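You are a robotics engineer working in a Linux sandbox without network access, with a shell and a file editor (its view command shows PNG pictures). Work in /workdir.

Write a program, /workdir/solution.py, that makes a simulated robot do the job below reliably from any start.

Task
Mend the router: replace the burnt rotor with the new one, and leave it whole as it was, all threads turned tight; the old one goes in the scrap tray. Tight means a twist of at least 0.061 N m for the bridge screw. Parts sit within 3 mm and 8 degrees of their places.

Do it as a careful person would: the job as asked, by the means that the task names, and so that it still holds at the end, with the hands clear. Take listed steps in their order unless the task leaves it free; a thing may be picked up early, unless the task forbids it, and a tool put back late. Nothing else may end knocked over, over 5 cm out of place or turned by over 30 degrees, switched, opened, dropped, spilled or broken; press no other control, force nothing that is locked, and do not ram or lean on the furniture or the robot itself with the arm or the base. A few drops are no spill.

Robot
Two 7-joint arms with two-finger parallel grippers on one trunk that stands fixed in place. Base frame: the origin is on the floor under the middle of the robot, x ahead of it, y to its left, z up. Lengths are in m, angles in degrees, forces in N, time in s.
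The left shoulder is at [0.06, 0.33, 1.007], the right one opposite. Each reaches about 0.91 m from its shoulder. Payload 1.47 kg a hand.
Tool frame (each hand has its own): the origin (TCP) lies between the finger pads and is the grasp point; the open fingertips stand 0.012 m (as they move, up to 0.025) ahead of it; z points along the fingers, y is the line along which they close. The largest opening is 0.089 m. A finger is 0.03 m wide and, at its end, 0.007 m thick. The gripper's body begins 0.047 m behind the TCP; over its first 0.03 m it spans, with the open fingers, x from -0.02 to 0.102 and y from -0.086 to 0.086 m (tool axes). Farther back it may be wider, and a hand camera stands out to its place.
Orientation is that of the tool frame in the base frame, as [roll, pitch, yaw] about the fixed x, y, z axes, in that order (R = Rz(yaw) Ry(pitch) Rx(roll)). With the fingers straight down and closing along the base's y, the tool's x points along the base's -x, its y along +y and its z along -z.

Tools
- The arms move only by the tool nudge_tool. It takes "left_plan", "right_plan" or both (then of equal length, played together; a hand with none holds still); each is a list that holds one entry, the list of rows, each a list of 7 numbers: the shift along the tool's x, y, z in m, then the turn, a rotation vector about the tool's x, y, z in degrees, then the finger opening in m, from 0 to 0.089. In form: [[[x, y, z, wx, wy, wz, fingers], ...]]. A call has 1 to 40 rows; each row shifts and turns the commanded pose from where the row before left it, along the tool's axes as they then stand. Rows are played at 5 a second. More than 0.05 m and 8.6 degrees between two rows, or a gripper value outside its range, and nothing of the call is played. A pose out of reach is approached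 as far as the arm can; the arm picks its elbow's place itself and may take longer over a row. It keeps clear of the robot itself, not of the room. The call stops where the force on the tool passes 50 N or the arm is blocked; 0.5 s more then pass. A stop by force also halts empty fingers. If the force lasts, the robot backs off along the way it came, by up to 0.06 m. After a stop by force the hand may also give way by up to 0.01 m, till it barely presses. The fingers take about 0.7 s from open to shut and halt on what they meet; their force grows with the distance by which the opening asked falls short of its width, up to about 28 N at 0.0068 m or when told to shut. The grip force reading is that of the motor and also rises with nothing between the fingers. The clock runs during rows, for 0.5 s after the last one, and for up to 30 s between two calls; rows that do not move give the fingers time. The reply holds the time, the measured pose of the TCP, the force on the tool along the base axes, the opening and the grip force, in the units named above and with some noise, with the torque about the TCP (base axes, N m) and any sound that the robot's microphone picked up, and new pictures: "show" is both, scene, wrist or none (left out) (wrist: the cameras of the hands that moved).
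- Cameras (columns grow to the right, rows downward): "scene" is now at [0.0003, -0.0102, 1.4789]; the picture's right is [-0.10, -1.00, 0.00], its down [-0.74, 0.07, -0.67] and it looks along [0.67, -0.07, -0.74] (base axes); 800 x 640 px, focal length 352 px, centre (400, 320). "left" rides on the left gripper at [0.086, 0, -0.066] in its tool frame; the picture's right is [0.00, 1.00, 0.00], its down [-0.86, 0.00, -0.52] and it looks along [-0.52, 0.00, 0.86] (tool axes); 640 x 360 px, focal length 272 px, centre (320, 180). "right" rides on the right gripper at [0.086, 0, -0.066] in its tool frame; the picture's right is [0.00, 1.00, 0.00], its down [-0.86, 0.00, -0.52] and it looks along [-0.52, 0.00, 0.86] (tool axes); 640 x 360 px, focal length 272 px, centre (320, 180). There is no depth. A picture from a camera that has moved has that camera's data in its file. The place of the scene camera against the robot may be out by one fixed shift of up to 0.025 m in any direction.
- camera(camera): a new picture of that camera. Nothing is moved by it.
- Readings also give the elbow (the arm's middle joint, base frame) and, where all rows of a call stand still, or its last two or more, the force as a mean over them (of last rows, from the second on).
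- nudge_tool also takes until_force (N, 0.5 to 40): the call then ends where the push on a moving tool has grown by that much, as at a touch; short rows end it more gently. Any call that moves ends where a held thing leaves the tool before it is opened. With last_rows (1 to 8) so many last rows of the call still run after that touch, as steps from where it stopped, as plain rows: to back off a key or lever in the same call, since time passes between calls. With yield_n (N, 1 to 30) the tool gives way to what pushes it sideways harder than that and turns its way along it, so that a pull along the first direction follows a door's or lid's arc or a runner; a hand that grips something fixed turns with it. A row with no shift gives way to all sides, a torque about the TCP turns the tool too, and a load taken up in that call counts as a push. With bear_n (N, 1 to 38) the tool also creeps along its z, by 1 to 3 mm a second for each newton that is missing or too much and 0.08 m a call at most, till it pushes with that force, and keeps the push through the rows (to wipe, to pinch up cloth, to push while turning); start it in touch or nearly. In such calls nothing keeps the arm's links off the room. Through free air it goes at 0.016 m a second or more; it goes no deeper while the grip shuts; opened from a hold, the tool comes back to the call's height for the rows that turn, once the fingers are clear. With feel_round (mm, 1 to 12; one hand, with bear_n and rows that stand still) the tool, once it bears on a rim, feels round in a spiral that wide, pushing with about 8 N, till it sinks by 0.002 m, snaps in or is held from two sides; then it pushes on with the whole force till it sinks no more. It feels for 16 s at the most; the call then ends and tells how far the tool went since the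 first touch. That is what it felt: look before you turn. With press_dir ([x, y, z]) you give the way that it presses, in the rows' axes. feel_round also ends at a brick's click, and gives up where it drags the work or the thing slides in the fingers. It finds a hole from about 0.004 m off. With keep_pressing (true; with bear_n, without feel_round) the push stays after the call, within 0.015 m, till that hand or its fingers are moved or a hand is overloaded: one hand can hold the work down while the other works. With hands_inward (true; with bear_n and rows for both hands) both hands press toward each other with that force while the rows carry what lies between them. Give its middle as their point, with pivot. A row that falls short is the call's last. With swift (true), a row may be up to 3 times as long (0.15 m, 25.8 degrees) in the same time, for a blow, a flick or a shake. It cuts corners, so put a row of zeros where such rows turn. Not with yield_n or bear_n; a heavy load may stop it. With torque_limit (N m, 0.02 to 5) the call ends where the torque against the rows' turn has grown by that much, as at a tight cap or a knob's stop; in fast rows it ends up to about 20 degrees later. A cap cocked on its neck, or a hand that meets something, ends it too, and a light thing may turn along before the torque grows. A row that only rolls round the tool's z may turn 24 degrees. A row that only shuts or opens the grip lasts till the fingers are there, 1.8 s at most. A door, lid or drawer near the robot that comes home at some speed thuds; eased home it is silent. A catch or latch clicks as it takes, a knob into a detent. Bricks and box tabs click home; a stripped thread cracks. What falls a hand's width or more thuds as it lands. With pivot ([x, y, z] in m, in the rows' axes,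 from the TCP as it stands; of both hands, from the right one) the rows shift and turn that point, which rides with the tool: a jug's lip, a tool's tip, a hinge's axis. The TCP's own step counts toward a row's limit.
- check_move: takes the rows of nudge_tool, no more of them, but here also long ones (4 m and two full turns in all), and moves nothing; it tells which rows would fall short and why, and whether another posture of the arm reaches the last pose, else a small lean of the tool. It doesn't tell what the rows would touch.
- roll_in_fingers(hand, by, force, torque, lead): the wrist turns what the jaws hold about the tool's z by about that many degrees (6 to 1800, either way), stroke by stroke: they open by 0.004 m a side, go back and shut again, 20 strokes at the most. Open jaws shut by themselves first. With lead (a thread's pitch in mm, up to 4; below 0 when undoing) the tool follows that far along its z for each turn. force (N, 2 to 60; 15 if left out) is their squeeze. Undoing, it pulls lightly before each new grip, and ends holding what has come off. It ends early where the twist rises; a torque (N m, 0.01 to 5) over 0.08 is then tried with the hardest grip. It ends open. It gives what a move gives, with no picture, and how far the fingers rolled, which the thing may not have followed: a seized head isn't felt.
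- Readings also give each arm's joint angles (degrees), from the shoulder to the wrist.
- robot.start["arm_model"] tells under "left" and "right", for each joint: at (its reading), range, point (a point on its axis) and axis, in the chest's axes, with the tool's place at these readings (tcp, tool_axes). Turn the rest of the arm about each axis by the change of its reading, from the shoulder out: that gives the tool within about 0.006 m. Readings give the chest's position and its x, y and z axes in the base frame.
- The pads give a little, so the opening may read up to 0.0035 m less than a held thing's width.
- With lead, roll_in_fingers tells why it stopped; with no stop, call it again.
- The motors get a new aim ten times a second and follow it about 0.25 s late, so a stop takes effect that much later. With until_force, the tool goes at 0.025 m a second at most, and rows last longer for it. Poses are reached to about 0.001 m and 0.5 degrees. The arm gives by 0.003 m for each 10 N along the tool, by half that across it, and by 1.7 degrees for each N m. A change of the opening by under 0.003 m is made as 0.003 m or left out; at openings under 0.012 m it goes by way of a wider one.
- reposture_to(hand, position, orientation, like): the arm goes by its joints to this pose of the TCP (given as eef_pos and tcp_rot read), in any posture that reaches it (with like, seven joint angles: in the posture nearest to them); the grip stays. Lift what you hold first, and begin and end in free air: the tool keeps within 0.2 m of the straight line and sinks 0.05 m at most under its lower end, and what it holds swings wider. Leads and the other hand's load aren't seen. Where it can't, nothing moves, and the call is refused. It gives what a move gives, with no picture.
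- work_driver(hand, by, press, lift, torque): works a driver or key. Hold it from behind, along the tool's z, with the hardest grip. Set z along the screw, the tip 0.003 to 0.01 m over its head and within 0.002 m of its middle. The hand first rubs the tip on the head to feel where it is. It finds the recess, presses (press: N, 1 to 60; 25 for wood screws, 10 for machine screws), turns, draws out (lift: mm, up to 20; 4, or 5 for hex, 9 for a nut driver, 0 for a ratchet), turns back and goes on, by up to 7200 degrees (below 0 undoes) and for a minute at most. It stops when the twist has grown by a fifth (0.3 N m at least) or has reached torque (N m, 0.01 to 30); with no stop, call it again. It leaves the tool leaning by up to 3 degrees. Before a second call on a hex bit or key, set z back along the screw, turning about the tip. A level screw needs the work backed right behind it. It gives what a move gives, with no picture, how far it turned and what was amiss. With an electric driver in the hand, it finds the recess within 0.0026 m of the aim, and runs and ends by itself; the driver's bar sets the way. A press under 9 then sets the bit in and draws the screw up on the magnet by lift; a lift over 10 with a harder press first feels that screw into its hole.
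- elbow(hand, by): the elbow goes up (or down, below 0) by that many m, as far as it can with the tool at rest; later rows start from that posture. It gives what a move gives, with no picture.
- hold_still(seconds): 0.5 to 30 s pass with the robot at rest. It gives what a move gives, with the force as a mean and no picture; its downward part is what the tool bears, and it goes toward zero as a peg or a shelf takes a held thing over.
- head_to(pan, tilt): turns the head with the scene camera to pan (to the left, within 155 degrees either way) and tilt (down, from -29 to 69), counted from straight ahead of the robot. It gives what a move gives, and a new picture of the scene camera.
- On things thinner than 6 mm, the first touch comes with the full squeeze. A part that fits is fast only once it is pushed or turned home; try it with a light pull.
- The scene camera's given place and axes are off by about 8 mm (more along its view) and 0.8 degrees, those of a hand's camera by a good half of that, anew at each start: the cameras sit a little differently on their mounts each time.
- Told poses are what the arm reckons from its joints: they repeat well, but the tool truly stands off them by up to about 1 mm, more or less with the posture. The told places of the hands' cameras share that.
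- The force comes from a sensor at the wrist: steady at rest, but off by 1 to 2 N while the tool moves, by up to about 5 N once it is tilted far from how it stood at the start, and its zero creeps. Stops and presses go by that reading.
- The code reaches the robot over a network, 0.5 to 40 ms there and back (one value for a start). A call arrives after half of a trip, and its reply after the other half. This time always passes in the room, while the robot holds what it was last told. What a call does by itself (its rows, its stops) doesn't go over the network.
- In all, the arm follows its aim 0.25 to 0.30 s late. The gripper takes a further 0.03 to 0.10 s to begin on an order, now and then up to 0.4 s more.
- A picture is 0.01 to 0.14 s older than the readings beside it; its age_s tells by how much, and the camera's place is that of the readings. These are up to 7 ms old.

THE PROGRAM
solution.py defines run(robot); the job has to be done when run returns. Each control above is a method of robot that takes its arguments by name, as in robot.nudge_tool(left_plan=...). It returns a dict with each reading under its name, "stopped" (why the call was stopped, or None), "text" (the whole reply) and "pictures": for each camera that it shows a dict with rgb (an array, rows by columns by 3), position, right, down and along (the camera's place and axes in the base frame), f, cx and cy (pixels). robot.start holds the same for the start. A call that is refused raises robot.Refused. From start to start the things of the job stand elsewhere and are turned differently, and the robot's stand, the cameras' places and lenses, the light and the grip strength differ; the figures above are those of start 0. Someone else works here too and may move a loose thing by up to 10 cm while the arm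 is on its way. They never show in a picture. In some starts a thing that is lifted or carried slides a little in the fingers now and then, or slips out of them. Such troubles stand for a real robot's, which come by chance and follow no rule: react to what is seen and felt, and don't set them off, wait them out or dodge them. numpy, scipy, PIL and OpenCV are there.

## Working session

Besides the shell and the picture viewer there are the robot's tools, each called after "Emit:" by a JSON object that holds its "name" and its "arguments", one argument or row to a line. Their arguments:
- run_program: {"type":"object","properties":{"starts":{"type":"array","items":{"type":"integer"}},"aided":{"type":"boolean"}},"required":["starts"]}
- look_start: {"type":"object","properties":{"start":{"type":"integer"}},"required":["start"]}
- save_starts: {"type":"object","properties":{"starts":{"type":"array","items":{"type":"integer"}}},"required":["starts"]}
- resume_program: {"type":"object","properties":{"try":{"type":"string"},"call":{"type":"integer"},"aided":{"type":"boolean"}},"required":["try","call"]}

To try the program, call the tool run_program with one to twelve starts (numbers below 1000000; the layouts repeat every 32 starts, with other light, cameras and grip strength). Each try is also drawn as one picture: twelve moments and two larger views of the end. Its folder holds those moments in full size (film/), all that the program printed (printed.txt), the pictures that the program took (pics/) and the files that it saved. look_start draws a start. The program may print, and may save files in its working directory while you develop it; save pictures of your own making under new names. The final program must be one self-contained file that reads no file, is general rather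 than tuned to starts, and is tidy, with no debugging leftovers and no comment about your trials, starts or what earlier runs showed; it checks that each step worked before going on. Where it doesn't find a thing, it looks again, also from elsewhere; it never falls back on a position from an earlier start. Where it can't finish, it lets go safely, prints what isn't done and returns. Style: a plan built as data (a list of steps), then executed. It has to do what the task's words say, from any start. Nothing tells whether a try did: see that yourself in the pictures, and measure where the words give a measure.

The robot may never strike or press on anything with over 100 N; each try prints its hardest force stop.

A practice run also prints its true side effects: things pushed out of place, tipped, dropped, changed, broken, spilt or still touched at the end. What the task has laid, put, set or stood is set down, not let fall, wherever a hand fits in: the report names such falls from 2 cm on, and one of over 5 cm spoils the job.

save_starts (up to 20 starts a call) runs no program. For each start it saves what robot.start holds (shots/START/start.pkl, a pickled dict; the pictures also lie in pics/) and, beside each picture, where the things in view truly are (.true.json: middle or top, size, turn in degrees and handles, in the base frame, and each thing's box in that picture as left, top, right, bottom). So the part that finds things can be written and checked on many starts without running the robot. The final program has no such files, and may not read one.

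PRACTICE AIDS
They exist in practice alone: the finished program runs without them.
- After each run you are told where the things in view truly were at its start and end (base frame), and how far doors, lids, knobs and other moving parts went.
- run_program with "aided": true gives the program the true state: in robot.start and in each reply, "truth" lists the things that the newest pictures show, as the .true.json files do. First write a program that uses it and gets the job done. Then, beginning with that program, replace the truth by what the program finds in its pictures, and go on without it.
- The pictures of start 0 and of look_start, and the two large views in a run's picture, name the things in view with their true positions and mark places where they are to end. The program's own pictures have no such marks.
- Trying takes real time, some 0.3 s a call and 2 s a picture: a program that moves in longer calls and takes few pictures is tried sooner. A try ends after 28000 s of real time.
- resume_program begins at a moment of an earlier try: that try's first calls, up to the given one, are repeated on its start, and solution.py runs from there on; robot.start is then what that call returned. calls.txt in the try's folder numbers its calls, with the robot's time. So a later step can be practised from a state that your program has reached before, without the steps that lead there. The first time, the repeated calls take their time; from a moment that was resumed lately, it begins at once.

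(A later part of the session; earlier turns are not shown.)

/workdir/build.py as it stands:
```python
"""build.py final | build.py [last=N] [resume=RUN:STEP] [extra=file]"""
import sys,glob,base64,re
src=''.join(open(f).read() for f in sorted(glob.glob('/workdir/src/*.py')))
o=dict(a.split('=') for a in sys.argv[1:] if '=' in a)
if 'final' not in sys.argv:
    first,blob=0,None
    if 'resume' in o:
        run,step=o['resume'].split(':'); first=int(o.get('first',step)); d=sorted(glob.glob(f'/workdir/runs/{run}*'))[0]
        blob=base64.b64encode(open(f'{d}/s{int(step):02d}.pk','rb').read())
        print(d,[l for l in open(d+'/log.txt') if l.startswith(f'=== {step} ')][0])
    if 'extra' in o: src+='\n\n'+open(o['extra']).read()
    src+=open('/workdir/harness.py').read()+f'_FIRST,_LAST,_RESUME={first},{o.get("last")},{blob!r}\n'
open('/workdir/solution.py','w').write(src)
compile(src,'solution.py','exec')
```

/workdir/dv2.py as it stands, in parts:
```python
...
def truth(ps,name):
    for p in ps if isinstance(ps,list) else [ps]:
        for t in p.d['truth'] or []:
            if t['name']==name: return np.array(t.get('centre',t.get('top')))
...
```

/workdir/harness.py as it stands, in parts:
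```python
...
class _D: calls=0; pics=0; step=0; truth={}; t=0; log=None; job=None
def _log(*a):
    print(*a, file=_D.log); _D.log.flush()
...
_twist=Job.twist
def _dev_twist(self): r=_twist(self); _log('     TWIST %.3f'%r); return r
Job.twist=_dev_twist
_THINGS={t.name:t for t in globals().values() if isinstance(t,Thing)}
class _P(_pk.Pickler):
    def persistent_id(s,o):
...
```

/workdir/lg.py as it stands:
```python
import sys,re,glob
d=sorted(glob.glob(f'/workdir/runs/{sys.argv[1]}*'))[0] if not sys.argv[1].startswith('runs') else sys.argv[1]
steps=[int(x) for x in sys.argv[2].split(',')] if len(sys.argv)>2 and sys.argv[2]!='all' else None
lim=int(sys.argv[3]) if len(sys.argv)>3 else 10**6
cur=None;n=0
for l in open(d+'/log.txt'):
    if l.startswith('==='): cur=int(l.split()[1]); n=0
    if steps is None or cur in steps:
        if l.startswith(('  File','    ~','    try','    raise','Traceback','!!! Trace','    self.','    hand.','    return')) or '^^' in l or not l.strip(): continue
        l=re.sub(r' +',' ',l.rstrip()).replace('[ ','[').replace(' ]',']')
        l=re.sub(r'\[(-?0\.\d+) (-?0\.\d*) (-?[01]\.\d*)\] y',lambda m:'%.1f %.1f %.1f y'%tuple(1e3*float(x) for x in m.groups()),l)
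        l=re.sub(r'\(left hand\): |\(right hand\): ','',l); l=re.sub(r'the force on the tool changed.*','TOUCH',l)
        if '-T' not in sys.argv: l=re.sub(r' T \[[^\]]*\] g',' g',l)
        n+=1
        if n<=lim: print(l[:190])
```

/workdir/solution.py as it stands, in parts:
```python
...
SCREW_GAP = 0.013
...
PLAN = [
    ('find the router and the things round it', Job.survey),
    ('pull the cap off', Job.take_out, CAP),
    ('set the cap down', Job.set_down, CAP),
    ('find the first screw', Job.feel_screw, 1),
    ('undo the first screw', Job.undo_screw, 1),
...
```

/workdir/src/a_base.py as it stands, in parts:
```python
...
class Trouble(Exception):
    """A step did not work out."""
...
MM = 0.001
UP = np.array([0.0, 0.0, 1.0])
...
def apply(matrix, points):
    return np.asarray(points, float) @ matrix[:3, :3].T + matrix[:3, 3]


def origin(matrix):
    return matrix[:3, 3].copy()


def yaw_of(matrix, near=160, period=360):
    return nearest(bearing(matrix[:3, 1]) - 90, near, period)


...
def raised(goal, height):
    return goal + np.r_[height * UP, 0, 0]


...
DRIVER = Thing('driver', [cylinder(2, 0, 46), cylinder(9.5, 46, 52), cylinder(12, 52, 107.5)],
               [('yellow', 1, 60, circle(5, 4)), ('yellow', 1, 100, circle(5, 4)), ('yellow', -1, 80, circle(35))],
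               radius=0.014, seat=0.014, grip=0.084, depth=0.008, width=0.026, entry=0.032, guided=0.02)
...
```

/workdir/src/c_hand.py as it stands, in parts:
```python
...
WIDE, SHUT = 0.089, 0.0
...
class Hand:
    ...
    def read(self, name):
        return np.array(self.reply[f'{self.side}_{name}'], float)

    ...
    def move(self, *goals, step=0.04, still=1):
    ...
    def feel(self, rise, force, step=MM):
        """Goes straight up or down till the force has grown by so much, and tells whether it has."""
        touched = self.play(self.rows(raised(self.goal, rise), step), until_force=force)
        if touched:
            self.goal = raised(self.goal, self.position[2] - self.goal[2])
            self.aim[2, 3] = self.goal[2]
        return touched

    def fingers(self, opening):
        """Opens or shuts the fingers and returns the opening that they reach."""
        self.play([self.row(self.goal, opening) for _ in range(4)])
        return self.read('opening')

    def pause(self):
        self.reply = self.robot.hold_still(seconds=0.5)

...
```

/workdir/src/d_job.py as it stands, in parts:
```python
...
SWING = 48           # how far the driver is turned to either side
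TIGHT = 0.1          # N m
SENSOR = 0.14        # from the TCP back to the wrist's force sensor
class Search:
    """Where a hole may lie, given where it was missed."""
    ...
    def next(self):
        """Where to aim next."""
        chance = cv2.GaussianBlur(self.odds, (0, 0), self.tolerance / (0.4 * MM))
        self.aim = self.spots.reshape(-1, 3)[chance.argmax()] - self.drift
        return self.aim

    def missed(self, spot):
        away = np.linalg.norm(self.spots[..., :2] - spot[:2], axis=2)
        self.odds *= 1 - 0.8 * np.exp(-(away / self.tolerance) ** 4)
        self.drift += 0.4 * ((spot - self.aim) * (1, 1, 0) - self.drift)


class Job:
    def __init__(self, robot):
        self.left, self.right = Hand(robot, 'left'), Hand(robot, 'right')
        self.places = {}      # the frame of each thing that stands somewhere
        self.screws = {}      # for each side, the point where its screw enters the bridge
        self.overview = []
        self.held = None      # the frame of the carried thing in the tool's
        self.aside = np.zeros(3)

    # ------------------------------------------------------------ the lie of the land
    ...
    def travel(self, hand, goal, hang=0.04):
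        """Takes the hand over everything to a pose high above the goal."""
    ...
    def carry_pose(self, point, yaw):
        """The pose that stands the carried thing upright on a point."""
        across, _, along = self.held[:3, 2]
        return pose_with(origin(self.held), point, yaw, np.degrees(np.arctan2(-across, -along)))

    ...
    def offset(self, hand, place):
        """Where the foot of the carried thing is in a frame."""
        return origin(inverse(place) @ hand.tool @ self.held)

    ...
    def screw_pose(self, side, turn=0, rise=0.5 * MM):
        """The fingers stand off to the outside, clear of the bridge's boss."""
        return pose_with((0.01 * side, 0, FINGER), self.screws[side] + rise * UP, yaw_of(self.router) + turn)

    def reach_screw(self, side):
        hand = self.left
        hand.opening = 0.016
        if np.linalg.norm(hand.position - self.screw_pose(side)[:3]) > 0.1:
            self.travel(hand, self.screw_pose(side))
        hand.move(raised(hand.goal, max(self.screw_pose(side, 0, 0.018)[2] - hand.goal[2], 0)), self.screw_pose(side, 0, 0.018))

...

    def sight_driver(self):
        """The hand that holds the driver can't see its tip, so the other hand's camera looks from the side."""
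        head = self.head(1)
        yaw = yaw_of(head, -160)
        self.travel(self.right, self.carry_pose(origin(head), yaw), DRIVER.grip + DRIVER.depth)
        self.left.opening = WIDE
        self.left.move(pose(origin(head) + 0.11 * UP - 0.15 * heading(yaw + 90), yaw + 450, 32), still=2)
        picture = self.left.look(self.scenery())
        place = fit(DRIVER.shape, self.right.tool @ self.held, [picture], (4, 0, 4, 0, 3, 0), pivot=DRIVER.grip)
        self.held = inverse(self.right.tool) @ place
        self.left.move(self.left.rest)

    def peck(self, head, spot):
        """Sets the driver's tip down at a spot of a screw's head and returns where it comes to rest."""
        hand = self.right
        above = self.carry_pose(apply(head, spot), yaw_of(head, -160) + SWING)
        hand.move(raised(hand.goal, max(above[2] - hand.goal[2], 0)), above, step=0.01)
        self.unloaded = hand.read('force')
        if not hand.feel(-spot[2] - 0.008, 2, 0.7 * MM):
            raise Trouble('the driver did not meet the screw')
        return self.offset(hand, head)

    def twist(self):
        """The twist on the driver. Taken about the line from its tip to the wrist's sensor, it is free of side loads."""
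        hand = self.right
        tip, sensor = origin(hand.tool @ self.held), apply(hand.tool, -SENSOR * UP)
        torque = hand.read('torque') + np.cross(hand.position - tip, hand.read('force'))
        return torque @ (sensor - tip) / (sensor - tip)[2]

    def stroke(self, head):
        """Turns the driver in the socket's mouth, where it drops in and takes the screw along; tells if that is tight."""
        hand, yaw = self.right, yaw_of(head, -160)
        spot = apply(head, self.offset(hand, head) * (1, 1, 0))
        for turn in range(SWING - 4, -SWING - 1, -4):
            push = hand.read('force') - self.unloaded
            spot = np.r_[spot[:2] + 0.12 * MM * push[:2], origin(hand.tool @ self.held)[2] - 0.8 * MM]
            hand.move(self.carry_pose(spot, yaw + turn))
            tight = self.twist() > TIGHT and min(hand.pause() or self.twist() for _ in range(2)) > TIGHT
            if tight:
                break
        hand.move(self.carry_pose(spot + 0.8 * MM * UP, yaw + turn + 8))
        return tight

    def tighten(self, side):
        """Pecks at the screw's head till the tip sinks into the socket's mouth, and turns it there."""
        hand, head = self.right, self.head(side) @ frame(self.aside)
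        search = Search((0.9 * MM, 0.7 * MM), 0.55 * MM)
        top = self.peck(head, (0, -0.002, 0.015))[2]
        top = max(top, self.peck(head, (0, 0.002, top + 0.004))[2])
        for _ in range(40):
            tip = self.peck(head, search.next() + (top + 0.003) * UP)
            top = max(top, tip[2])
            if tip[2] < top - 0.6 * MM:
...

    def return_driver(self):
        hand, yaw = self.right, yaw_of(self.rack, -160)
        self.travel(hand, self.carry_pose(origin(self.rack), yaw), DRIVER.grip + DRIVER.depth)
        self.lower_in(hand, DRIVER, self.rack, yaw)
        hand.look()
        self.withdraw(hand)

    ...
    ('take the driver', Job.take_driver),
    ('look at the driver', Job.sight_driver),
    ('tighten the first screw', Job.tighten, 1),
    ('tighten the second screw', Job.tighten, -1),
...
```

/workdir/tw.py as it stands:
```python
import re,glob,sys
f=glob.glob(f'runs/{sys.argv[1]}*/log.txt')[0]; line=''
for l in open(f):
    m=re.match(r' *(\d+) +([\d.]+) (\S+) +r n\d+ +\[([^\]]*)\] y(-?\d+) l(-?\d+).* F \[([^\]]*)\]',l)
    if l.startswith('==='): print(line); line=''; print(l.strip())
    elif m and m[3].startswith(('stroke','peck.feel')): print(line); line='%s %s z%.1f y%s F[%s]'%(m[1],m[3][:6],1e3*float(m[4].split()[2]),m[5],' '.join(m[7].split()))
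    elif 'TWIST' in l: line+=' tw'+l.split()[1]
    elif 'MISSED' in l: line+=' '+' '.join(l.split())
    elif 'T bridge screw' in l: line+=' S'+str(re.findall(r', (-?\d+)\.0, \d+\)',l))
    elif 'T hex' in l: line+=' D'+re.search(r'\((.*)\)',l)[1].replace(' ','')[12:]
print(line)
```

```bash
cd /workdir && cat old/e10.py; cat runs/014_start8/printed.txt | head -120
```

```text
import time
def run(robot):
    L,R,st=setup(robot)
    c=np.array([0.5487,0.094,0])
    s=c+Rot.from_euler('z',9,degrees=True).apply([0,0.023,0])
    def pose(a,z,off=0.010):
        Rr=down(99+a); return s+[0,0,z]-Rr.apply([off,0,0]),Rr
    L.go(*pose(-30,0.90),g=0.014,still=2)
    z=0.8852
    L.go(*pose(-30,z),step=0.003,until_force=3)
    for k in range(18):
        way=[]
        for j in range(4):
            way+=[(*pose(-30,z),0)]
            for a in (-10,10,30,30): z+=0.0008/24; way+=[(*pose(a,z),0)]
            way+=[(*pose(30,z),0.013)]
            for a in (10,-10,-30,-30): way+=[(*pose(a,z),0.013)]
        t0=time.time()
        rep=L.play(path(L,way),swift=True); L.say(f'{k} t={rep["time_s"]} {time.time()-t0:.1f}')
        print('    ',tr(st,'bridge screw')[0])
        if rep['stopped']: break
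    L.snap('a')
(array([-0.3, -0.1,  0.2]), array([ 0.04 , -0.053, -0.005]))
4 [0.5517 0.0721 0.9581] [-2.1  0.   0.4] [-0.023  0.108 -0.01 ] ([0.552, 0.071, 0.854], -81.0, 0) (-77.0, 0) 
8 [0.5519 0.0718 0.9581] [-0.3  0.   0. ] [-0.01  -0.025 -0.018] ([0.552, 0.071, 0.854], -81.0, 0) (-73.0, 0) 
12 [0.5518 0.0719 0.9581] [-0.4  0.1  0.3] [-0.008 -0.053 -0.03 ] ([0.552, 0.071, 0.854], -78.0, 0) (-69.0, 0) 
16 [0.5518 0.0719 0.9581] [-0.3 -0.2  0.2] [ 0.04  -0.028 -0.025] ([0.552, 0.071, 0.854], -74.0, 0) (-65.0, 0) 
20 [0.5516 0.0718 0.958 ] [-1.5  0.   0.3] [-0.032  0.082 -0.025] ([0.552, 0.071, 0.854], -69.0, 0) (-61.0, 0) 
24 [0.5518 0.0716 0.958 ] [-1.5 -0.2  0.5] [-0.002  0.1   -0.028] ([0.552, 0.071, 0.854], -65.0, 0) (-57.0, 0) 
28 [0.5518 0.0715 0.958 ] [-1.5 -0.2 -0. ] [ 0.008  0.103 -0.02 ] ([0.552, 0.071, 0.854], -61.0, 0) (-53.0, 0) 
32 [0.552  0.0714 0.958 ] [-0.3  0.  -0.2] [ 0.002 -0.018 -0.017] ([0.552, 0.071, 0.854], -56.0, 0) (-49.0, 0) 
36 [0.5519 0.0715 0.9581] [-0.3  0.   0.2] [-0.012 -0.048 -0.012] ([0.552, 0.071, 0.854], -52.0, 0) (-45.0, 0) 
50 [0.5522 0.0718 0.9584] [-1.9 -0.4  0.2] [-0.028  0.075 -0.022] ([0.552, 0.071, 0.855], -38.0, 0) (-31.0, 0) 
60 [0.552  0.0715 0.9584] [-0.2  0.2  0.2] [-0.008 -0.035 -0.01 ] ([0.552, 0.071, 0.855], -28.0, 0) (-21.0, 0) 
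50 [0.552  0.0715 0.9584] [-0.3  0.  -0. ] [ 0.    -0.05  -0.002] ([0.552, 0.071, 0.855], -29.0, 0) (-31.0, 0) 
40 [0.552  0.0715 0.9584] [-0.2 -0.2  0. ] [ 0.015 -0.025 -0.01 ] ([0.552, 0.071, 0.855], -34.0, 0) (-41.0, 0) 
30 [0.5521 0.0714 0.9584] [-0.2  0.  -0. ] [ 0.008 -0.03   0.   ] ([0.552, 0.071, 0.855], -44.0, 0) (-51.0, 0) 
20 [0.552  0.0715 0.9583] [-0.2  0.   0.1] [-0.008 -0.035 -0.008] ([0.552, 0.071, 0.854], -54.0, 0) (-61.0, 0) 
10 [0.5522 0.0713 0.9582] [-0.3  0.2 -0.1] [-0.02  -0.03  -0.002] ([0.552, 0.071, 0.854], -64.0, 0) (-71.0, 0) 
5 [0.5521 0.0716 0.9582] [-0.2  0.  -0.1] [ 0.02  -0.03  -0.005] ([0.552, 0.071, 0.854], -67.0, 0) (-76.0, 0) 
0 [0.5521 0.0715 0.9582] [-0.3  0.  -0.3] [ 0.015 -0.04   0.01 ] ([0.552, 0.071, 0.854], -72.0, 0) (-81.0, 0) 
-5 [0.5521 0.0715 0.9582] [-0.2  0.1 -0. ] [-0.008 -0.035  0.02 ] ([0.552, 0.071, 0.854], -77.0, 0) (-86.0, 0) 
-10 [0.5521 0.0716 0.9582] [-0.1  0.4  0.2] [-0.04  -0.022  0.032] ([0.552, 0.071, 0.854], -82.0, 0) (-91.0, 0) 
-15 [0.5521 0.0717 0.9582] [-2.   0.5  0.2] [-0.038  0.1    0.045] ([0.552, 0.071, 0.854], -87.0, 0) (-96.0, 0) 
-20 [0.552  0.0717 0.9582] [-0.1  0.4 -0.1] [ 0.005 -0.04   0.06 ] ([0.552, 0.071, 0.854], -92.0, 0) (-101.0, 0) 
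-25 [0.5521 0.0716 0.9584] [ 0.2  0.4 -0. ] [-0.042  0.005  0.08 ] ([0.552, 0.071, 0.854], -96.0, 0) (-106.0, 0) 
-30 [0.5522 0.0717 0.9584] [0.2 0.4 0. ] [-0.03  -0.045  0.098] ([0.552, 0.071, 0.854], -101.0, 0) (-111.0, 0) 
-35 [0.552  0.0717 0.9584] [0.4 0.5 0. ] [-0.058  0.02   0.122] ([0.552, 0.071, 0.854], -104.0, 0) (-114.0, 0) 
-40 [0.5522 0.0719 0.9584] [0.2 0.4 0.1] [-0.032 -0.035  0.12 ] ([0.552, 0.071, 0.854], -105.0, 0) (-115.0, 0) 
-45 [0.5523 0.072  0.9583] [0.4 0.6 0.2] [-0.078 -0.008  0.107] ([0.552, 0.071, 0.854], -106.0, 0) (-115.0, 0) 
-50 [0.5524 0.0718 0.9583] [-0.1 -0.2  0.2] [ 0.01  -0.04   0.068] ([0.552, 0.071, 0.854], -106.0, 0) (-115.0, 0) 
-55 [0.5524 0.0717 0.9583] [-0.2 -0.2  0.4] [-0.01  -0.008  0.055] ([0.552, 0.071, 0.854], -106.0, 0) (-115.0, 0) 
-60 [0.5524 0.0718 0.9583] [0.2 0.2 0.4] [-0.03  -0.012  0.15 ] ([0.552, 0.071, 0.854], -108.0, 0) (-118.0, 0) 
-65 [0.5526 0.0716 0.9583] [-0.  -0.   0.3] [-0.032  0.01   0.165] ([0.552, 0.071, 0.854], -112.0, 0) (-122.0, 0) 
-70 [0.5524 0.0716 0.958 ] [ 0.3  0.  -0. ] [ 0.01  -0.028  0.183] ([0.552, 0.071, 0.854], -116.0, 0) (-127.0, 0) 
-75 [0.5524 0.0715 0.958 ] [ 0.1 -0.   0.4] [-0.025 -0.008  0.185] ([0.552, 0.071, 0.854], -121.0, 0) (-131.0, 0) 
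-80 [0.5524 0.0715 0.958 ] [0.3 0.2 0.2] [ 0.018 -0.002  0.232] ([0.552, 0.071, 0.854], -125.0, 0) (-135.0, 0) 
-85 [0.5525 0.0715 0.958 ] [ 0.1 -0.2  0.2] [ 0.008 -0.01   0.228] ([0.552, 0.071, 0.854], -128.0, 0) (-139.0, 0) 
-90 [0.5525 0.0714 0.9579] [0.4 0.3 0.1] [-0.058  0.     0.222] ([0.552, 0.071, 0.854], -129.0, 0) (-140.0, 0) 
-95 [0.5525 0.0713 0.9579] [-0.1 -0.2  0.4] [ 0.012 -0.018  0.227] ([0.552, 0.071, 0.854], -130.0, 0) (-140.0, 0) 
```

```bash
cd /workdir && cat > x3.py <<'EOF'
def _exp(self, side):
    hand, head = self.right, self.head(side)
    yaw = yaw_of(head,-160)
    self.travel(hand, self.carry_pose(origin(head), yaw), 0.092)
    hand.move(self.carry_pose(apply(head,(0,0.002,0.012)), yaw))
    hand.pause(); zero=hand.read('force')
    hand.feel(-0.02,2,0.7*MM); top=self.offset(hand,head)[2]
    def at(x,y,z,turn=0,step=0.3*MM):
        hand.move(self.carry_pose(apply(head,(x*MM,y*MM,top+z*MM)), yaw+turn), step=step)
        o=(self.offset(hand,head)-top*UP)/MM; f=head[:3,:3].T@(hand.read('force')-zero)
        return '%.1f,%.1f,%.1f|%.1f,%.1f,%.1f'%(*o,*f)
    print('top',top,'lean',hand.goal[4])
    for x in (-1.4,-0.7,0,0.7,1.4):
        at(*(self.offset(hand,head)[:2]/MM),2,step=MM); at(x,2.4,2,step=2*MM)
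        print('x',x,'  '.join(at(x,y,-1.2) for y in np.arange(2.4,-2.5,-0.8)))
        print('   ',_D.truth.get('hex screwdriver'))
    at(0,0,15,step=2*MM)
PLAN[22]=('e',_exp,1)
PLAN[23]=('e',_exp,-1)
EOF
python build.py resume=026_start0:21 last=24 extra=x3.py
```

```text
/workdir/runs/026_start0 === 21 pick up the cap (call 276, t 820)
```

Emit:
{"name": "resume_program", "arguments": {
  "try": "026_start0",
  "call": 276,
  "aided": true
}}

```text
start 0: the program ran to its end; ended at 1006 s after 108 calls; force stops 0; side effects: rt driver is still touched; picture: runs/031_start0/film.png
truly, at the start (base frame, m): new rotor middle [0.631, 0.18, 0.8], turned 177.0 degrees; router cap middle [0.649, -0.006, 0.856], turned -81.0 degrees; scrap tray inside top [0.553, -0.302, 0.744], turned -63.0 degrees; scrap tray middle [0.553, -0.302, 0.754], turned -63.0 degrees
truly, at the end (base frame, m): new rotor middle [0.649, -0.006, 0.81], turned 177.0 degrees; brush ring middle [0.648, -0.006, 0.835], turned -81.0 degrees; bearing bridge middle [0.648, -0.006, 0.858], turned -81.0 degrees; bridge screw middle [0.645, 0.017, 0.854], turned 135.0 degrees; bridge screw middle [0.652, -0.029, 0.854], turned 130.0 degrees; router cap middle [0.504, 0.074, 0.778], turned -81.0 degrees; burnt rotor middle [0.552, -0.297, 0.762], turned 28.0 degrees; scrap tray inside top [0.553, -0.302, 0.744], turned -63.0 degrees; hex screwdriver middle [0.651, -0.028, 0.933], turned -83.0 degrees; leaflet middle [0.927, 0.133, 0.873], turned -66.0 degrees; scrap tray middle [0.553, -0.302, 0.754], turned -63.0 degrees
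top 0.00046689760290691273 lean -19.800027812898833
x -1.4 -0.7,1.9,0.7|0.6,-0.4,3.6  -0.8,1.9,0.7|1.3,0.2,4.1  -0.9,2.0,0.7|0.6,0.7,3.3  -1.1,1.7,0.7|0.9,1.4,3.4  -1.2,1.5,0.7|1.2,1.6,3.6  -1.4,0.3,0.8|0.4,1.7,3.4  -1.3,-0.2,0.8|-0.6,1.8,2.8
    [(0.645, 0.018, 0.919, -82.0, 1)]
x -0.7 -1.0,1.1,0.6|0.6,0.0,3.8  -1.1,1.2,0.6|-0.7,0.5,3.2  -1.1,1.0,0.6|-0.8,1.5,3.3  -1.0,1.0,0.6|-0.3,1.4,3.2  -0.9,0.5,0.6|-0.6,1.9,3.2  -0.1,-0.0,-0.0|0.2,3.0,2.7  -0.2,0.1,-0.0|0.3,3.0,2.8
    [(0.645, 0.018, 0.919, -82.0, 0)]
x 0 0.3,1.5,0.6|0.0,0.2,3.9  0.2,1.4,0.6|-0.1,1.1,3.3  0.3,1.5,0.6|-0.3,1.3,3.1  0.3,0.3,-0.5|0.3,2.1,2.4  0.3,0.5,-0.5|-0.4,2.8,2.7  0.3,0.4,-0.5|0.2,3.7,3.0  0.3,0.4,-0.4|-0.7,4.3,2.5
    [(0.644, 0.017, 0.918, -82.0, 1)]
x 0.7 1.0,1.1,0.6|0.6,-0.3,3.5  0.9,1.2,0.6|-0.0,0.8,3.0  0.5,0.5,-0.2|-0.9,0.6,2.6  0.6,0.5,-0.2|-1.3,2.2,2.9  0.4,0.4,-0.4|-1.5,2.4,3.0  0.5,0.3,-0.4|-1.7,3.5,2.9  0.5,0.3,-0.4|-1.8,3.3,2.7
    [(0.644, 0.017, 0.918, -82.0, 1)]
x 1.4 2.1,1.0,0.7|0.6,0.0,3.6  2.1,1.0,0.7|1.2,0.5,3.7  2.1,1.0,0.7|0.5,1.1,3.3  2.1,1.2,0.8|1.0,1.8,3.2  2.0,1.1,0.8|1.1,1.8,3.3  2.1,0.9,0.8|-0.4,2.5,3.2  1.5,-0.5,0.7|-0.3,2.7,3.2
    [(0.643, 0.017, 0.919, -83.0, 1)]
top -0.0007456771471087142 lean -19.800027812898833
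x -1.4 -1.1,1.2,1.2|0.6,0.0,4.3  -1.1,1.2,1.2|0.4,-0.0,4.3  -1.2,1.1,1.2|-0.0,1.0,4.0  -1.1,1.1,1.2|-0.2,1.3,4.0  -1.1,1.0,1.4|0.4,2.0,4.2  -0.9,0.8,1.4|-0.5,2.3,4.1  -1.2,-0.0,1.2|-0.3,2.6,4.0
    [(0.653, -0.027, 0.919, -83.0, 0)]
x -0.7 -0.1,1.3,0.7|1.2,-0.1,3.9  -0.1,1.2,0.6|1.8,0.6,4.1  0.2,0.6,0.4|1.9,1.2,3.2  0.3,0.6,0.4|1.8,1.6,3.2  0.3,0.6,0.4|1.4,2.9,3.2  0.3,0.6,0.1|1.2,3.1,3.1  0.3,0.6,0.1|1.8,3.6,3.3
    [(0.652, -0.028, 0.918, -83.0, 1)]
x 0 0.2,0.8,0.2|0.1,-0.2,2.2  0.3,0.7,0.2|0.4,-0.1,3.0  0.3,0.7,0.2|0.9,0.5,3.0  0.2,0.7,0.2|-0.3,2.6,3.2  0.5,0.6,0.2|0.4,3.0,3.4  0.4,0.5,0.2|0.8,3.3,3.5  0.5,0.5,0.2|-0.6,4.2,2.9
    [(0.652, -0.028, 0.918, -83.0, 1)]
x 0.7 0.6,1.1,0.4|-1.1,-0.5,2.8  0.5,1.1,0.3|-2.0,0.7,2.9  0.6,0.7,0.1|-1.7,1.7,3.0  0.5,0.8,0.1|-1.5,2.1,3.1  0.5,0.8,0.1|-0.8,2.6,3.4  0.6,0.7,0.1|-1.4,3.0,3.1  0.7,0.7,0.1|-1.3,3.8,3.3
    [(0.651, -0.029, 0.918, -83.0, 1)]
x 1.4 1.1,1.0,0.6|-0.8,-0.4,3.6  1.0,1.0,0.4|-1.0,-0.3,3.5  1.1,0.8,0.7|-1.8,2.4,3.1  1.1,1.0,0.7|-1.6,2.6,3.3  1.0,0.9,0.7|-1.4,2.5,3.2  1.1,0.9,0.7|-2.1,3.5,2.8  1.1,0.8,0.7|-2.2,3.6,2.9
    [(0.651, -0.029, 0.918, -83.0, 1)]
end: t 1006.1 calls 384 pictures 1
```

```bash
cd /workdir && cat > x3.py <<'EOF'
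def _exp(self, side):
    hand, head = self.right, self.head(side)
    yaw = yaw_of(head,-160)
    self.travel(hand, self.carry_pose(origin(head), yaw), 0.092)
    hand.move(self.carry_pose(apply(head,(0,0.002,0.012)), yaw))
    hand.pause(); zero=hand.read('force')
    hand.feel(-0.02,2,0.7*MM); top=self.offset(hand,head)[2]
    def at(x,y,z,turn=0,step=0.7*MM,still=1):
        hand.move(self.carry_pose(apply(head,(x*MM,y*MM,top+z*MM)), yaw+turn), step=step,still=still)
        o=(self.offset(hand,head)-top*UP)/MM; f=head[:3,:3].T@(hand.read('force')-zero)
        return o,f
    top+=at(0,2,-1.5)[0][2]*MM
    at(0,2,2); 
    def tz():
        tip, sensor = origin(hand.tool @ self.held), apply(hand.tool, -SENSOR * UP)
        return hand.read('torque') + np.cross(hand.position - sensor, hand.read('force')) + np.cross(sensor-tip, hand.read('mean force')-zero)
    def screw(): return min(_D.truth['bridge screw'],key=lambda s:np.linalg.norm(np.array(s[:2])-origin(head)[:2]))[3]
    for x,y in [(0,0),(1.2,0),(-0.6,1),(-0.6,-1),(-1.2,0),(.6,1),(.6,-1)]:
        at(*(self.offset(hand,head)[:2]/MM),2,step=MM); at(x,y,2,-20,step=2*MM); o0,_=at(x,y,-3,-20); o,f=at(x,y,-3,45,step=1)
        print('try',x,y,o0.round(1),o.round(1),f.round(1),screw())
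        if o[2]<-1.6: break
    x,y=o[:2]
    for turn in [*range(45,-50,-8)]:
        o,f=at(x,y,o[2]-1,turn,step=1,still=5)
        print(turn,o.round(1),f.round(1),'line %.3f'%self.twist(),tz().round(3),screw(),_D.truth['hex screwdriver'][0][3:],hand.reply.get('heard',''))
        x+=0.3*f[0]; y+=0.3*f[1]
    at(x,y,o[2],turn+10,step=1); at(x,y,15,turn+10,step=2*MM)
PLAN[22]=('e',_exp,1)
PLAN[23]=('e',_exp,-1)
EOF
python build.py resume=026_start0:21 last=24 extra=x3.py
```

```text
/workdir/runs/026_start0 === 21 pick up the cap (call 276, t 820)
```

Emit:
{"name": "resume_program", "arguments": {
  "try": "026_start0",
  "call": 276,
  "aided": true
}}

```text
start 0: the program ran to its end; ended at 909 s after 42 calls; force stops 0; side effects: rt driver is still touched; picture: runs/032_start0/film.png
truly, at the start (base frame, m): new rotor middle [0.631, 0.18, 0.8], turned 177.0 degrees; router cap middle [0.649, -0.006, 0.856], turned -81.0 degrees; scrap tray inside top [0.553, -0.302, 0.744], turned -63.0 degrees; scrap tray middle [0.553, -0.302, 0.754], turned -63.0 degrees
truly, at the end (base frame, m): new rotor middle [0.649, -0.006, 0.81], turned 177.0 degrees; brush ring middle [0.648, -0.006, 0.835], turned -81.0 degrees; bearing bridge middle [0.648, -0.006, 0.858], turned -81.0 degrees; bridge screw middle [0.645, 0.017, 0.854], turned 126.0 degrees; bridge screw middle [0.652, -0.029, 0.854], turned 130.0 degrees; router cap middle [0.504, 0.074, 0.778], turned -81.0 degrees; burnt rotor middle [0.552, -0.297, 0.762], turned 28.0 degrees; scrap tray inside top [0.553, -0.302, 0.744], turned -63.0 degrees; hex screwdriver middle [0.652, -0.028, 0.919], turned -103.0 degrees; leaflet middle [0.927, 0.133, 0.873], turned -66.0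 degrees; scrap tray middle [0.553, -0.302, 0.754], turned -63.0 degrees
try 0 0 [ 0.3  0.2 -2.2] [ 0.2  0.5 -2.5] [-0.3  4.  -0.1] 129.0
45 [ 0.1  0.4 -2.5] [1.  3.5 1.3] line -0.006 [-0.067 -0.001 -0.01 ] 129.0 (-37.0, 1) 
37 [ 0.1  0.3 -2.5] [-1.5  0.   2.7] line 0.008 [0.257 0.012 0.035] 129.0 (-45.0, 0) 
29 [ 0.1  0.3 -2.6] [-0.7 -0.4  3. ] line -0.002 [-0.057 -0.019 -0.013] 129.0 (-53.0, 0) 
21 [-0.1  0.3 -2.6] [-0.1 -0.6  2.9] line 0.005 [-0.05  -0.005 -0.004] 129.0 (-61.0, 0) 
13 [-0.2  0.3 -2.6] [0.5 0.5 3.1] line 0.008 [0.02  0.059 0.021] 129.0 (-69.0, 0) 
5 [-0.1  0.3 -2.6] [-1.2  0.1  3.1] line 0.008 [-0.068 -0.014 -0.006] 130.0 (-77.0, 0) 
-3 [-0.2  0.6 -2.6] [-0.3  0.1  3. ] line 0.028 [-0.031  0.006  0.022] 130.0 (-85.0, 0) 
-11 [-0.3  0.6 -2.5] [-0.  -0.4  3.6] line 0.065 [ 0.006 -0.084  0.061] 130.0 (-93.0, 1) 
-19 [-0.4  0.4 -2.5] [-0.   0.1  3.6] line 0.084 [ 0.033 -0.001  0.092] 130.0 (-101.0, 0) 
-27 [-0.1  0.3 -2.4] [0.2 0.1 3.3] line 0.120 [-0.014 -0.069  0.116] 130.0 (-109.0, 0) 
-35 [ 0.   0.2 -2.3] [-0.2  0.5  2.9] line 0.201 [ 0.075 -0.085  0.22 ] 130.0 (-117.0, 0) 
-43 [-0.2  0.1 -2.3] [ 0.5 -0.2  3.7] line 0.218 [-0.015 -0.069  0.218] 130.0 (-124.0, 0) 
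!!! step 23 e t 909.0 Trouble('the right hand fell short of its goal')
Could not e: the right hand fell short of its goal.
end: t 909.0 calls 318 pictures 1
```

```bash
cd /workdir && tail -32 runs/019_start8/solution.py; cut -c1-170 runs/019_start8/printed.txt | tail -32
```

```text
    rows=[]
    for p,R,g in way:
        rows+=s.rows(np.array(p),R,g,n=1)
    return rows
def run(robot):
    L,R,st=setup(robot)
    c=np.array([0.5487,0.094,0])
    def mean(n=4):
        T=[];F=[]
        for i in range(n):
            st['last']=robot.hold_still(seconds=0.5); T.append(L.get('torque')); F.append(L.get('force'))
        F=np.mean(F,0);T=np.mean(T,0); r=L.pos-s; 
        return np.round(F,1),round(T[2]+r[0]*F[1]-r[1]*F[0],3)
    for sg in (-1,1):
        s=c+Rot.from_euler('z',9,degrees=True).apply([0,0.023*sg,0])
        def pose(a,z,off=0.010*sg):
            Rr=down(99+a); return s+[0,0,z]-Rr.apply([off,0,0]),Rr
        L.go(*pose(30,0.91),g=0.014,still=2); L.fine(*pose(30,0.91))
        z=0.8857
        L.go(*pose(30,z),step=0.003); print(mean())
        L.quiet=True
        if sg<0:
            L.go(g=0,still=3)
            for a in range(25,-35,-5):
                L.go(*pose(a,z)); print(a,mean(),L.get('opening'),tr(st,'bridge screw')[-1])
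            L.go(g=0.013,still=2); L.go(*pose(0,z)); L.go(*pose(30,z))
        for n in (12,12,7,7,3,3,3,3):
            way=[(*pose(30,z),0)]+[(*pose(30-60*(i+1)/n,z),0) for i in range(n)]
            L.play(path(L,way),swift=True); print(n,L.get('opening'),L.get('force'),[t[1] for t in tr(st,'bridge screw')])
            way=[(*pose(-30,z),0.013)]+[(*pose(a,z),0.013) for a in (-10,10,30,30)]
            L.play(path(L,way),swift=True)
        L.go(L.p+[0,0,0.025])
fine l [0.558  0.0634 0.9103] e [-0.7  0.1 -1.3] [-0.3  0.   0.3] F [-0.1 -0.1  0.1] T [ 0.04 -0.01 -0.01] g 0.0141 0.2 J7 -32.2  
 l [0.5579 0.0641 0.8849] e [-0.7  0.6 -0.8] [0.2 0.3 0.1] F [-0.8  1.3  2.3] T [0.05 0.   0.01] g 0.0141 0.1 J7 -32.7  
(array([-0.8,  1.3,  2.6]), np.float64(0.011))
25 (array([-0.7, -0.2,  2.9]), np.float64(0.016)) 0.0072 ([0.552, 0.071, 0.854], -84.0, 0)
20 (array([-0.4,  0.3,  3.2]), np.float64(0.028)) 0.0072 ([0.552, 0.071, 0.854], -88.0, 0)
15 (array([ 1.1, -0.8,  2.6]), np.float64(0.027)) 0.0072 ([0.552, 0.071, 0.854], -91.0, 0)
10 (array([ 0. , -0.3,  4.2]), np.float64(0.042)) 0.0076 ([0.552, 0.071, 0.854], -94.0, 0)
5 (array([ 0.8, -0.1,  3.9]), np.float64(0.045)) 0.0076 ([0.552, 0.071, 0.854], -94.0, 0)
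0 (array([-0.2,  0.1,  4.1]), np.float64(0.033)) 0.008 ([0.552, 0.071, 0.854], -95.0, 0)
-5 (array([0.8, 0.2, 3.1]), np.float64(0.022)) 0.008 ([0.552, 0.071, 0.854], -95.0, 0)
-10 (array([ 1.3, -0.2,  2.9]), np.float64(0.004)) 0.008 ([0.552, 0.071, 0.854], -95.0, 0)
-15 (array([ 1.5, -0. ,  2.8]), np.float64(-0.006)) 0.0084 ([0.552, 0.071, 0.854], -95.0, 0)
-20 (array([2. , 0.1, 2.6]), np.float64(-0.014)) 0.008 ([0.552, 0.071, 0.854], -95.0, 0)
-25 (array([1.6, 0.5, 2.8]), np.float64(-0.013)) 0.008 ([0.552, 0.071, 0.854], -95.0, 0)
-30 (array([2.8, 0. , 2.3]), np.float64(-0.02)) 0.008 ([0.552, 0.071, 0.854], -94.0, 0)
12 0.008 [2.5 0.2 2.2] [-81.0, -95.0]
12 0.008 [ 2.4 -0.4  2.5] [-81.0, -95.0]
7 0.008 [ 2.4 -0.7  1.9] [-81.0, -96.0]
7 0.008 [ 2.  -1.1  2.3] [-81.0, -96.0]
3 0.008 [ 2.2 -0.1  2.7] [-81.0, -96.0]
3 0.008 [2.6 0.2 2.4] [-81.0, -96.0]
3 0.008 [ 2.5 -0.1  3.1] [-81.0, -97.0]
3 0.008 [ 2.6 -0.1  2.7] [-81.0, -97.0]
(array([ 0.5, -1.3,  2.4]), np.float64(-0.008))
12 0.008 [1.2 1.2 3.3] [-94.0, -97.0]
12 0.008 [2.2 0.2 2.7] [-95.0, -97.0]
7 0.008 [1.4 0.6 3.1] [-95.0, -97.0]
7 0.008 [1.8 0.1 3.1] [-96.0, -97.0]
3 0.008 [1.9 0.  3.3] [-96.0, -97.0]
3 0.008 [ 2.4 -0.7  2.7] [-96.0, -97.0]
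3 0.008 [1.2 0.3 3.3] [-97.0, -97.0]
3 0.008 [ 2.4 -0.1  2.9] [-97.0, -96.0]
```

```bash
cd /workdir && cat > x4.py <<'EOF'
def _exp(self, side):
    hand = self.left
    self.reach_screw(side)
    hand.opening=SCREW_GAP
    def screw(): return [s[3] for s in _D.truth['bridge screw'] if np.linalg.norm(np.array(s[:2])-self.screws[side][:2])<0.01]
    for way in (-1,1,1,-1,-1,-1):
        hand.move(self.screw_pose(side,-30*way),step=0.005); z=hand.read('torque')[2]
        w=hand.fingers(SHUT); out=[]
        for turn in range(-30,31,10):
            hand.move(self.screw_pose(side,turn*way))
            t=(hand.read('torque')+np.cross(hand.position-self.screws[side],hand.read('force')))[2]
            out.append('%.3f%s'%(t-z,screw()))
        print(way,w,hand.read('grip_force'),' '.join(out)); hand.fingers(SCREW_GAP)
PLAN[21]=('e',_exp,1)
PLAN[22]=('e',_exp,-1)
EOF
python build.py resume=026_start0:21 last=23 extra=x4.py
```

```text
/workdir/runs/026_start0 === 21 pick up the cap (call 276, t 820)
```

Emit:
{"name": "resume_program", "arguments": {
  "try": "026_start0",
  "call": 276,
  "aided": true
}}

```text
start 0: the program ran to its end; ended at 981 s after 122 calls; force stops 0; side effects: none; picture: runs/033_start0/film.png
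truly, at the start (base frame, m): new rotor middle [0.631, 0.18, 0.8], turned 177.0 degrees; router cap middle [0.649, -0.006, 0.856], turned -81.0 degrees; scrap tray inside top [0.553, -0.302, 0.744], turned -63.0 degrees; scrap tray middle [0.553, -0.302, 0.754], turned -63.0 degrees
truly, at the end (base frame, m): new rotor middle [0.649, -0.006, 0.81], turned 177.0 degrees; brush ring middle [0.648, -0.006, 0.835], turned -81.0 degrees; bearing bridge middle [0.648, -0.006, 0.858], turned -81.0 degrees; bridge screw middle [0.652, -0.029, 0.854], turned 131.0 degrees; router cap middle [0.504, 0.074, 0.778], turned -81.0 degrees; burnt rotor middle [0.552, -0.297, 0.762], turned 28.0 degrees; scrap tray inside top [0.553, -0.302, 0.744], turned -63.0 degrees; hex screwdriver middle [0.732, -0.216, 0.808], turned -81.0 degrees; scrap tray middle [0.553, -0.302, 0.754], turned -63.0 degrees; leaflet middle [0.927, 0.133, 0.873], turned -66.0 degrees
-1 0.0079 27.6 -0.010[] -0.027[] -0.041[] 0.077[] 0.060[] 0.061[] 0.015[]
1 0.0079 28.0 -0.017[] 0.001[] 0.023[] 0.056[] -0.032[] -0.076[] -0.017[]
1 0.0076 27.3 -0.025[] -0.014[] -0.020[] -0.014[] -0.009[] -0.001[] -0.003[]
-1 0.0072 27.8 -0.005[] -0.006[] -0.012[] -0.010[] -0.008[] 0.004[] 0.018[]
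-1 0.0072 28.2 0.013[] 0.035[] 0.092[] 0.071[] 0.042[] 0.028[] -0.015[]
-1 0.0079 27.4 -0.012[] -0.018[] 0.026[] 0.070[] 0.065[] 0.061[] -0.002[]
-1 0.0085 28.3 -0.008[130.0] -0.016[130.0] -0.043[130.0] 0.020[130.0] 0.066[129.0] 0.042[129.0] 0.005[129.0]
1 0.0085 27.8 0.007[129.0] 0.019[129.0] 0.049[129.0] -0.007[129.0] -0.030[133.0] -0.031[143.0] -0.027[153.0]
1 0.0076 28.1 -0.016[154.0] -0.005[164.0] 0.008[175.0] -0.001[-175.0] 0.006[-165.0] 0.010[-154.0] 0.006[-144.0]
-1 0.0072 28.0 -0.006[-143.0] -0.002[-152.0] -0.002[-162.0] 0.004[-172.0] 0.004[178.0] 0.004[168.0] 0.032[158.0]
-1 0.0072 27.4 -0.009[158.0] 0.019[150.0] 0.046[142.0] 0.059[135.0] 0.070[133.0] 0.041[133.0] 0.022[133.0]
-1 0.0079 28.5 -0.005[133.0] -0.015[133.0] -0.041[133.0] 0.065[133.0] 0.088[132.0] 0.058[131.0] 0.024[131.0]
end: t 981.5 calls 398 pictures 0
```

```bash
cd /workdir && grep -n "T bridge screw" runs/032_start0/log.txt | cut -c1-140; python tw.py 029 | tail -32 | cut -c1-150
```

```text
4:        T bridge screw [(0.652, -0.029, 0.854, 129.0, 0)]
54:        T bridge screw [(0.652, -0.029, 0.854, 130.0, 0)]
344 stroke z955.7 y-171 F[0.8 1.3 -0.7] D,0.918,-102.0,2 tw0.007
345 stroke z955.6 y-175 F[0.5 0.5 -0.8] D,0.918,-107.0,2 tw0.008
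346 stroke z954.4 y-179 F[0.9 1.1 -1.1] D,0.917,-110.0,2 tw0.008
347 stroke z954.2 y-183 F[0.7 1.6 -1.4] D,0.917,-114.0,2 tw0.014
348 stroke z954.3 y-187 F[0.1 1.6 -0.1] D,0.917,-118.0,2 tw0.019
349 stroke z954.3 y-191 F[1.3 2. -0.4] D,0.917,-122.0,2 tw0.247
350 stroke z954.4 y-195 F[1.6 1.2 -0.9] D,0.917,-126.0,2 tw0.275 tw0.202 tw0.193
353 stroke z954.4 y-199 F[1.8 1.6 -1.5] D,0.917,-130.0,2 tw0.297 D,0.917,-130.0,2 tw0.207 tw0.177
356 stroke z954.4 y-191 F[0.5 0.8 -2.8] D,0.917,-122.0,2 D,0.922,-34.0,2
358 peck.f z956.6 y-103 F[0.5 -0.5 -1.] D,0.919,-34.0,2 MISSED [ 0.55 1.39 -0. ] D,0.922,-34.0,2
360 peck.f z956.7 y-103 F[0.2 -0.4 -1.2] D,0.919,-34.0,2 MISSED [-0.52 -0.76 0.1 ] D,0.922,-34.0,2
362 peck.f z956.5 y-103 F[0.4 -0.3 -0.8] D,0.919,-34.0,2 MISSED [-1.53 0.94 -0.1 ] D,0.923,-34.0,2
364 peck.f z956.8 y-103 F[0.5 -0.3 -0.5] D,0.919,-34.0,2 MISSED [-0.48 0.36 0.2 ] D0.922,-34.0,2
366 peck.f z956.6 y-103 F[0.6 -0.1 -0.6] D0.919,-35.0,2 MISSED [ 1.5 -0.62 -0. ] D0.922,-34.0,2
368 peck.f z956.8 y-103 F[0.3 -0.4 -0.4] D0.919,-35.0,2 MISSED [ 1.33 -1.55 0.2 ] D0.922,-35.0,2
370 peck.f z956.6 y-103 F[0.2 -0.4 -0.6] D0.919,-35.0,2 MISSED [ 2.09 -0.37 -0. ] D,0.922,-35.0,2
372 peck.f z956.5 y-103 F[0.2 -0.1 -0.7] D,0.919,-35.0,2 MISSED [-0.56 1.66 -0.1 ] D,0.922,-35.0,2
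374 peck.f z956.5 y-103 F[0.3 -0.4 -0.8] D,0.919,-35.0,2 MISSED [-2.39 -0.64 -0.1 ] D0.922,-35.0,2
376 peck.f z956.5 y-103 F[0.5 -0.1 -0.3] D,0.919,-35.0,2 MISSED [ 0.46 -0.84 -0.1 ] D,0.922,-35.0,2
378 peck.f z956.6 y-103 F[0.5 -0.2 -0.8] D,0.919,-35.0,2 MISSED [ 0.61 0.67 -0. ] D,0.923,-35.0,2
380 peck.f z956.5 y-103 F[0.4 -0.2 -0.7] D,0.919,-35.0,2 MISSED [-1.68 -0.8 -0.1 ] D,0.923,-35.0,2
382 peck.f z956.5 y-103 F[0.5 0.1 -0.8] D,0.919,-35.0,2 MISSED [ 0.89 0.97 -0.1 ] D0.922,-35.0,2
384 peck.f z956.7 y-103 F[0.4 0.1 -1.1] D0.919,-35.0,2 MISSED [1.89 0.08 0.1 ] D,0.922,-35.0,2
386 peck.f z956.7 y-103 F[0.5 -0.1 -0.8] D,0.919,-35.0,2 MISSED [-1.37 0.39 0.1 ] D,0.922,-35.0,2
388 peck.f z956.5 y-103 F[0.6 -0.2 -0.8] D,0.919,-35.0,2 MISSED [-0.6 -1.74 -0.1 ] D,0.922,-35.0,2
390 peck.f z956.6 y-103 F[0.6 -0.3 -0.9] D,0.919,-35.0,2 MISSED [ 0.58 -0.22 -0. ] D,0.923,-35.0,2
392 peck.f z956.5 y-103 F[0.4 0.1 -1.1] D,0.919,-35.0,2 MISSED [-2.04 0.42 -0.1 ] D0.922,-35.0,2
394 peck.f z956.4 y-103 F[0.7 0.2 -1.] D0.919,-35.0,2 MISSED [ 1.44 1.13 -0.2 ] D,0.922,-35.0,2
396 peck.f z956.8 y-103 F[0.5 -0.1 -0.7] D,0.919,-35.0,2 MISSED [-0.72 0.95 0.2 ] D,0.922,-35.0,2
398 peck.f z956.5 y-103 F[0.7 0. -0.9] D0.919,-35.0,2 MISSED [ 0.9 -1.08 -0.1 ] D,0.923,-35.0,2
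400 peck.f z956.6 y-103 F[0.5 0.2 -0.4] D,0.919,-35.0,2 MISSED [-0.99 -0.16 -0. ] D,0.922,-35.0,2
402 peck.f z956.8 y-103 F[0.8 -0.3 -1.] D,0.919,-35.0,2 MISSED [-1.17 -1.32 0.2 ]
```

```bash
cd /workdir && python lg.py 032 23 | tail; python lg.py 032 22 | tail -4
```

```text
 315 903.2 at.move r n3 648.6 -30.2 957.2 y-151 l-20 e [-0.9 0.9 -0.3] F [0.5 0.3 -1.4] g 0.0239
 T hex screwdriver [(0.651, -0.028, 0.92, -82.0, 0)]
 316 904.7 at.move r n5 648.2 -28.3 957.1 y-171 l-20 e [-0.6 1. -0.4] F [0.3 0.3 -1.4] g 0.0239
 T hex screwdriver [(0.651, -0.027, 0.92, -102.0, 0)]
 317 907.1 at.move r n9 648.4 -28.8 956.6 y-171 l-20 e [-0.4 0.5 4.1] F [-1.1 0.1 4.5] g 0.0239
 T hex screwdriver [(0.652, -0.028, 0.919, -102.0, 0)]
 318 909.0 at.move r n7 649.0 -29.0 956.6 y-171 l-20 e [0.2 0.3 4.1] F [-2.5 -0.7 9.7] g 0.0239
 T hex screwdriver [(0.652, -0.028, 0.919, -103.0, 1)]
 at(*(self.offset(hand,head)[:2]/MM),2,step=MM); at(x,y,2,-20,step=2*MM); o0,_=at(x,y,-3,-20); o,f=at(x,y,-3,45,step=1)
<run_path>.Trouble: the right hand fell short of its goal
 307 887.3 at.move r n3 642.2 16.4 953.7 y-184 l-20 e [-0.5 0.8 0.1] F [0.9 0.3 -0.3] g 0.0245
 T hex screwdriver [(0.645, 0.017, 0.916, -115.0, 0)]
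 308 889.9 at.move r n10 642.6 16.1 970.8 y-184 l-20 e [-0.1 0.5 -0.1] F [0.4 0.2 -1.6] g 0.0245
 T hex screwdriver [(0.646, 0.016, 0.933, -115.0, 0)]
```

```bash
cd /workdir && python - <<'EOF'
import re
s=open('src/d_job.py').read()
a=s.index('    def sight_driver(self):'); b=s.index('    def return_driver(self):')
new='''    def peck(self, head, spot):
        """Presses the driver's tip down on a spot of a screw's head and returns where it comes to rest."""
        hand = self.right
        above = self.carry_pose(apply(head, spot), yaw_of(head, -160) + SWING)
        hand.move(raised(hand.goal, max(above[2] - hand.goal[2], 0)), above, step=0.01, still=3)
        self.unloaded = hand.read('mean force')
        if not hand.feel(-spot[2] - 0.008, 2, 0.7 * MM):
            raise Trouble('the driver did not meet the screw')
        hand.move(raised(hand.goal, -1.5 * MM))
        return self.offset(hand, head)

    def twist(self):
        """The twist on the driver. Taken about the line from its tip to the wrist's sensor, it is free of side loads."""
        hand = self.right
        tip, sensor = origin(hand.tool @ self.held), apply(hand.tool, -SENSOR * UP)
        torque = hand.read('torque') + np.cross(hand.position - tip, hand.read('force'))
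        return torque @ (sensor - tip) / (sensor - tip)[2]

    def stroke(self, head):
        """Turns the driver in the socket's mouth, where it drops in and takes the screw along; tells if that is tight."""
        hand, yaw = self.right, yaw_of(head, -160)
        spot = origin(hand.tool @ self.held)
        for turn in range(SWING - 6, -SWING - 1, -6):
            push = hand.read('force') - self.unloaded
            spot = np.r_[spot[:2] + 0.25 * MM * push[:2], origin(hand.tool @ self.held)[2] - 1.8 * MM]
            hand.move(self.carry_pose(spot, yaw + turn), still=5)
            tight = self.twist() > TIGHT
            if tight:
                break
        hand.move(self.carry_pose(spot + 1.8 * MM * UP, yaw + turn + 6))
        return tight

    def tighten(self, side):
        """Pecks at the screw's head till the tip sinks into the socket's mouth, and turns it there."""
        hand, head = self.right, self.head(side)
        search = Search((0.9 * MM, 0.7 * MM), 0.8 * MM)
        self.travel(hand, self.carry_pose(origin(head), yaw_of(head, -160) + SWING), DRIVER.grip + DRIVER.depth)
        tops = [self.peck(head, (0, -0.002, 0.02))[2]]
        tops.append(self.peck(head, (0, 0.002, tops[0] + 0.005))[2])
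        for _ in range(30):
            top = max(tops[-3:])
            tip = self.peck(head, search.next() + (top + 0.003) * UP)
            if tip[2] > top - 0.4 * MM:
                tops.append(tip[2])
            elif self.stroke(head):
                self.screws[-side] += apply(head, tip * (1, 1, 0)) - origin(head)
                return hand.move(raised(hand.goal, 0.015), step=0.003)
            elif -0.0035 < self.offset(hand, head)[2] - top < -0.002:
                continue
            search.missed(tip)
        raise Trouble('the screw does not get tight')

'''
s=s[:a]+new+s[b:]
s=s.replace("    ('look at the driver', Job.sight_driver),\n","").replace("        self.aside = np.zeros(3)\n","").replace("TIGHT = 0.1  ","TIGHT = 0.15 ")
open('src/d_job.py','w').write(s)
h=open('harness.py').read()
h=h.replace("""def _dev_twist(self): r=_twist(self); _log('     TWIST %.3f'%r); return r""",
"""def _dev_twist(self):
    r=_twist(self); hand=self.right; tip, sensor = origin(hand.tool @ self.held), apply(hand.tool, -SENSOR * UP)
    t=hand.read('torque') + np.cross(hand.position - sensor, hand.read('force')) + np.cross(sensor-tip, hand.read('mean force')-self.unloaded)
    _log('     TWIST %.3f/%.3f'%(r,t[2])); return r""")
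open('harness.py','w').write(h)
EOF
cat > tw.py <<'EOF'
import re,glob,sys
for f in sorted(glob.glob(f'runs/{sys.argv[1]}*/log.txt')):
  line='';D='';print(f)
  for l in open(f):
    m=re.match(r' *(\d+) +([\d.]+) (\S+) +r n\d+ +\[([^\]]*)\] y(-?\d+) l(-?\d+).* F \[([^\]]*)\].* g ([\d.]+) *(\w*)',l)
    if l.startswith('===') and ('tighten' in l or 'driver back' in l): print(line); line=''; print(l.strip())
    elif m and m[3].startswith('peck.move') and ' n2 ' in l: line+=' P%.1f'%(1e3*float(m[4].split()[2])%100)
    elif m and m[3].startswith('stroke'): line+=' |%.1f'%(1e3*float(m[4].split()[2])%100)+(' '+m[9] if m[9] else '')
    elif 'TWIST' in l: line+=' '+'/'.join('%d'%(1e3*float(x)) for x in l.split()[1].split('/'))
    elif 'MISSED' in l and line: line+='(%.1f,%.1f)'%tuple(float(x) for x in l.split('[')[1].split()[:2])
    elif 'T hex' in l and line:
        d=re.search(r', (\d+)\)',l)[1]
        if d!=D and int(d)>1: line+=' tilt'+d
        D=d
  print(line)
EOF
python build.py resume=026_start3:21 last=25
```

```text
/workdir/runs/026_start3 === 21 pick up the cap (call 285, t 843)
```

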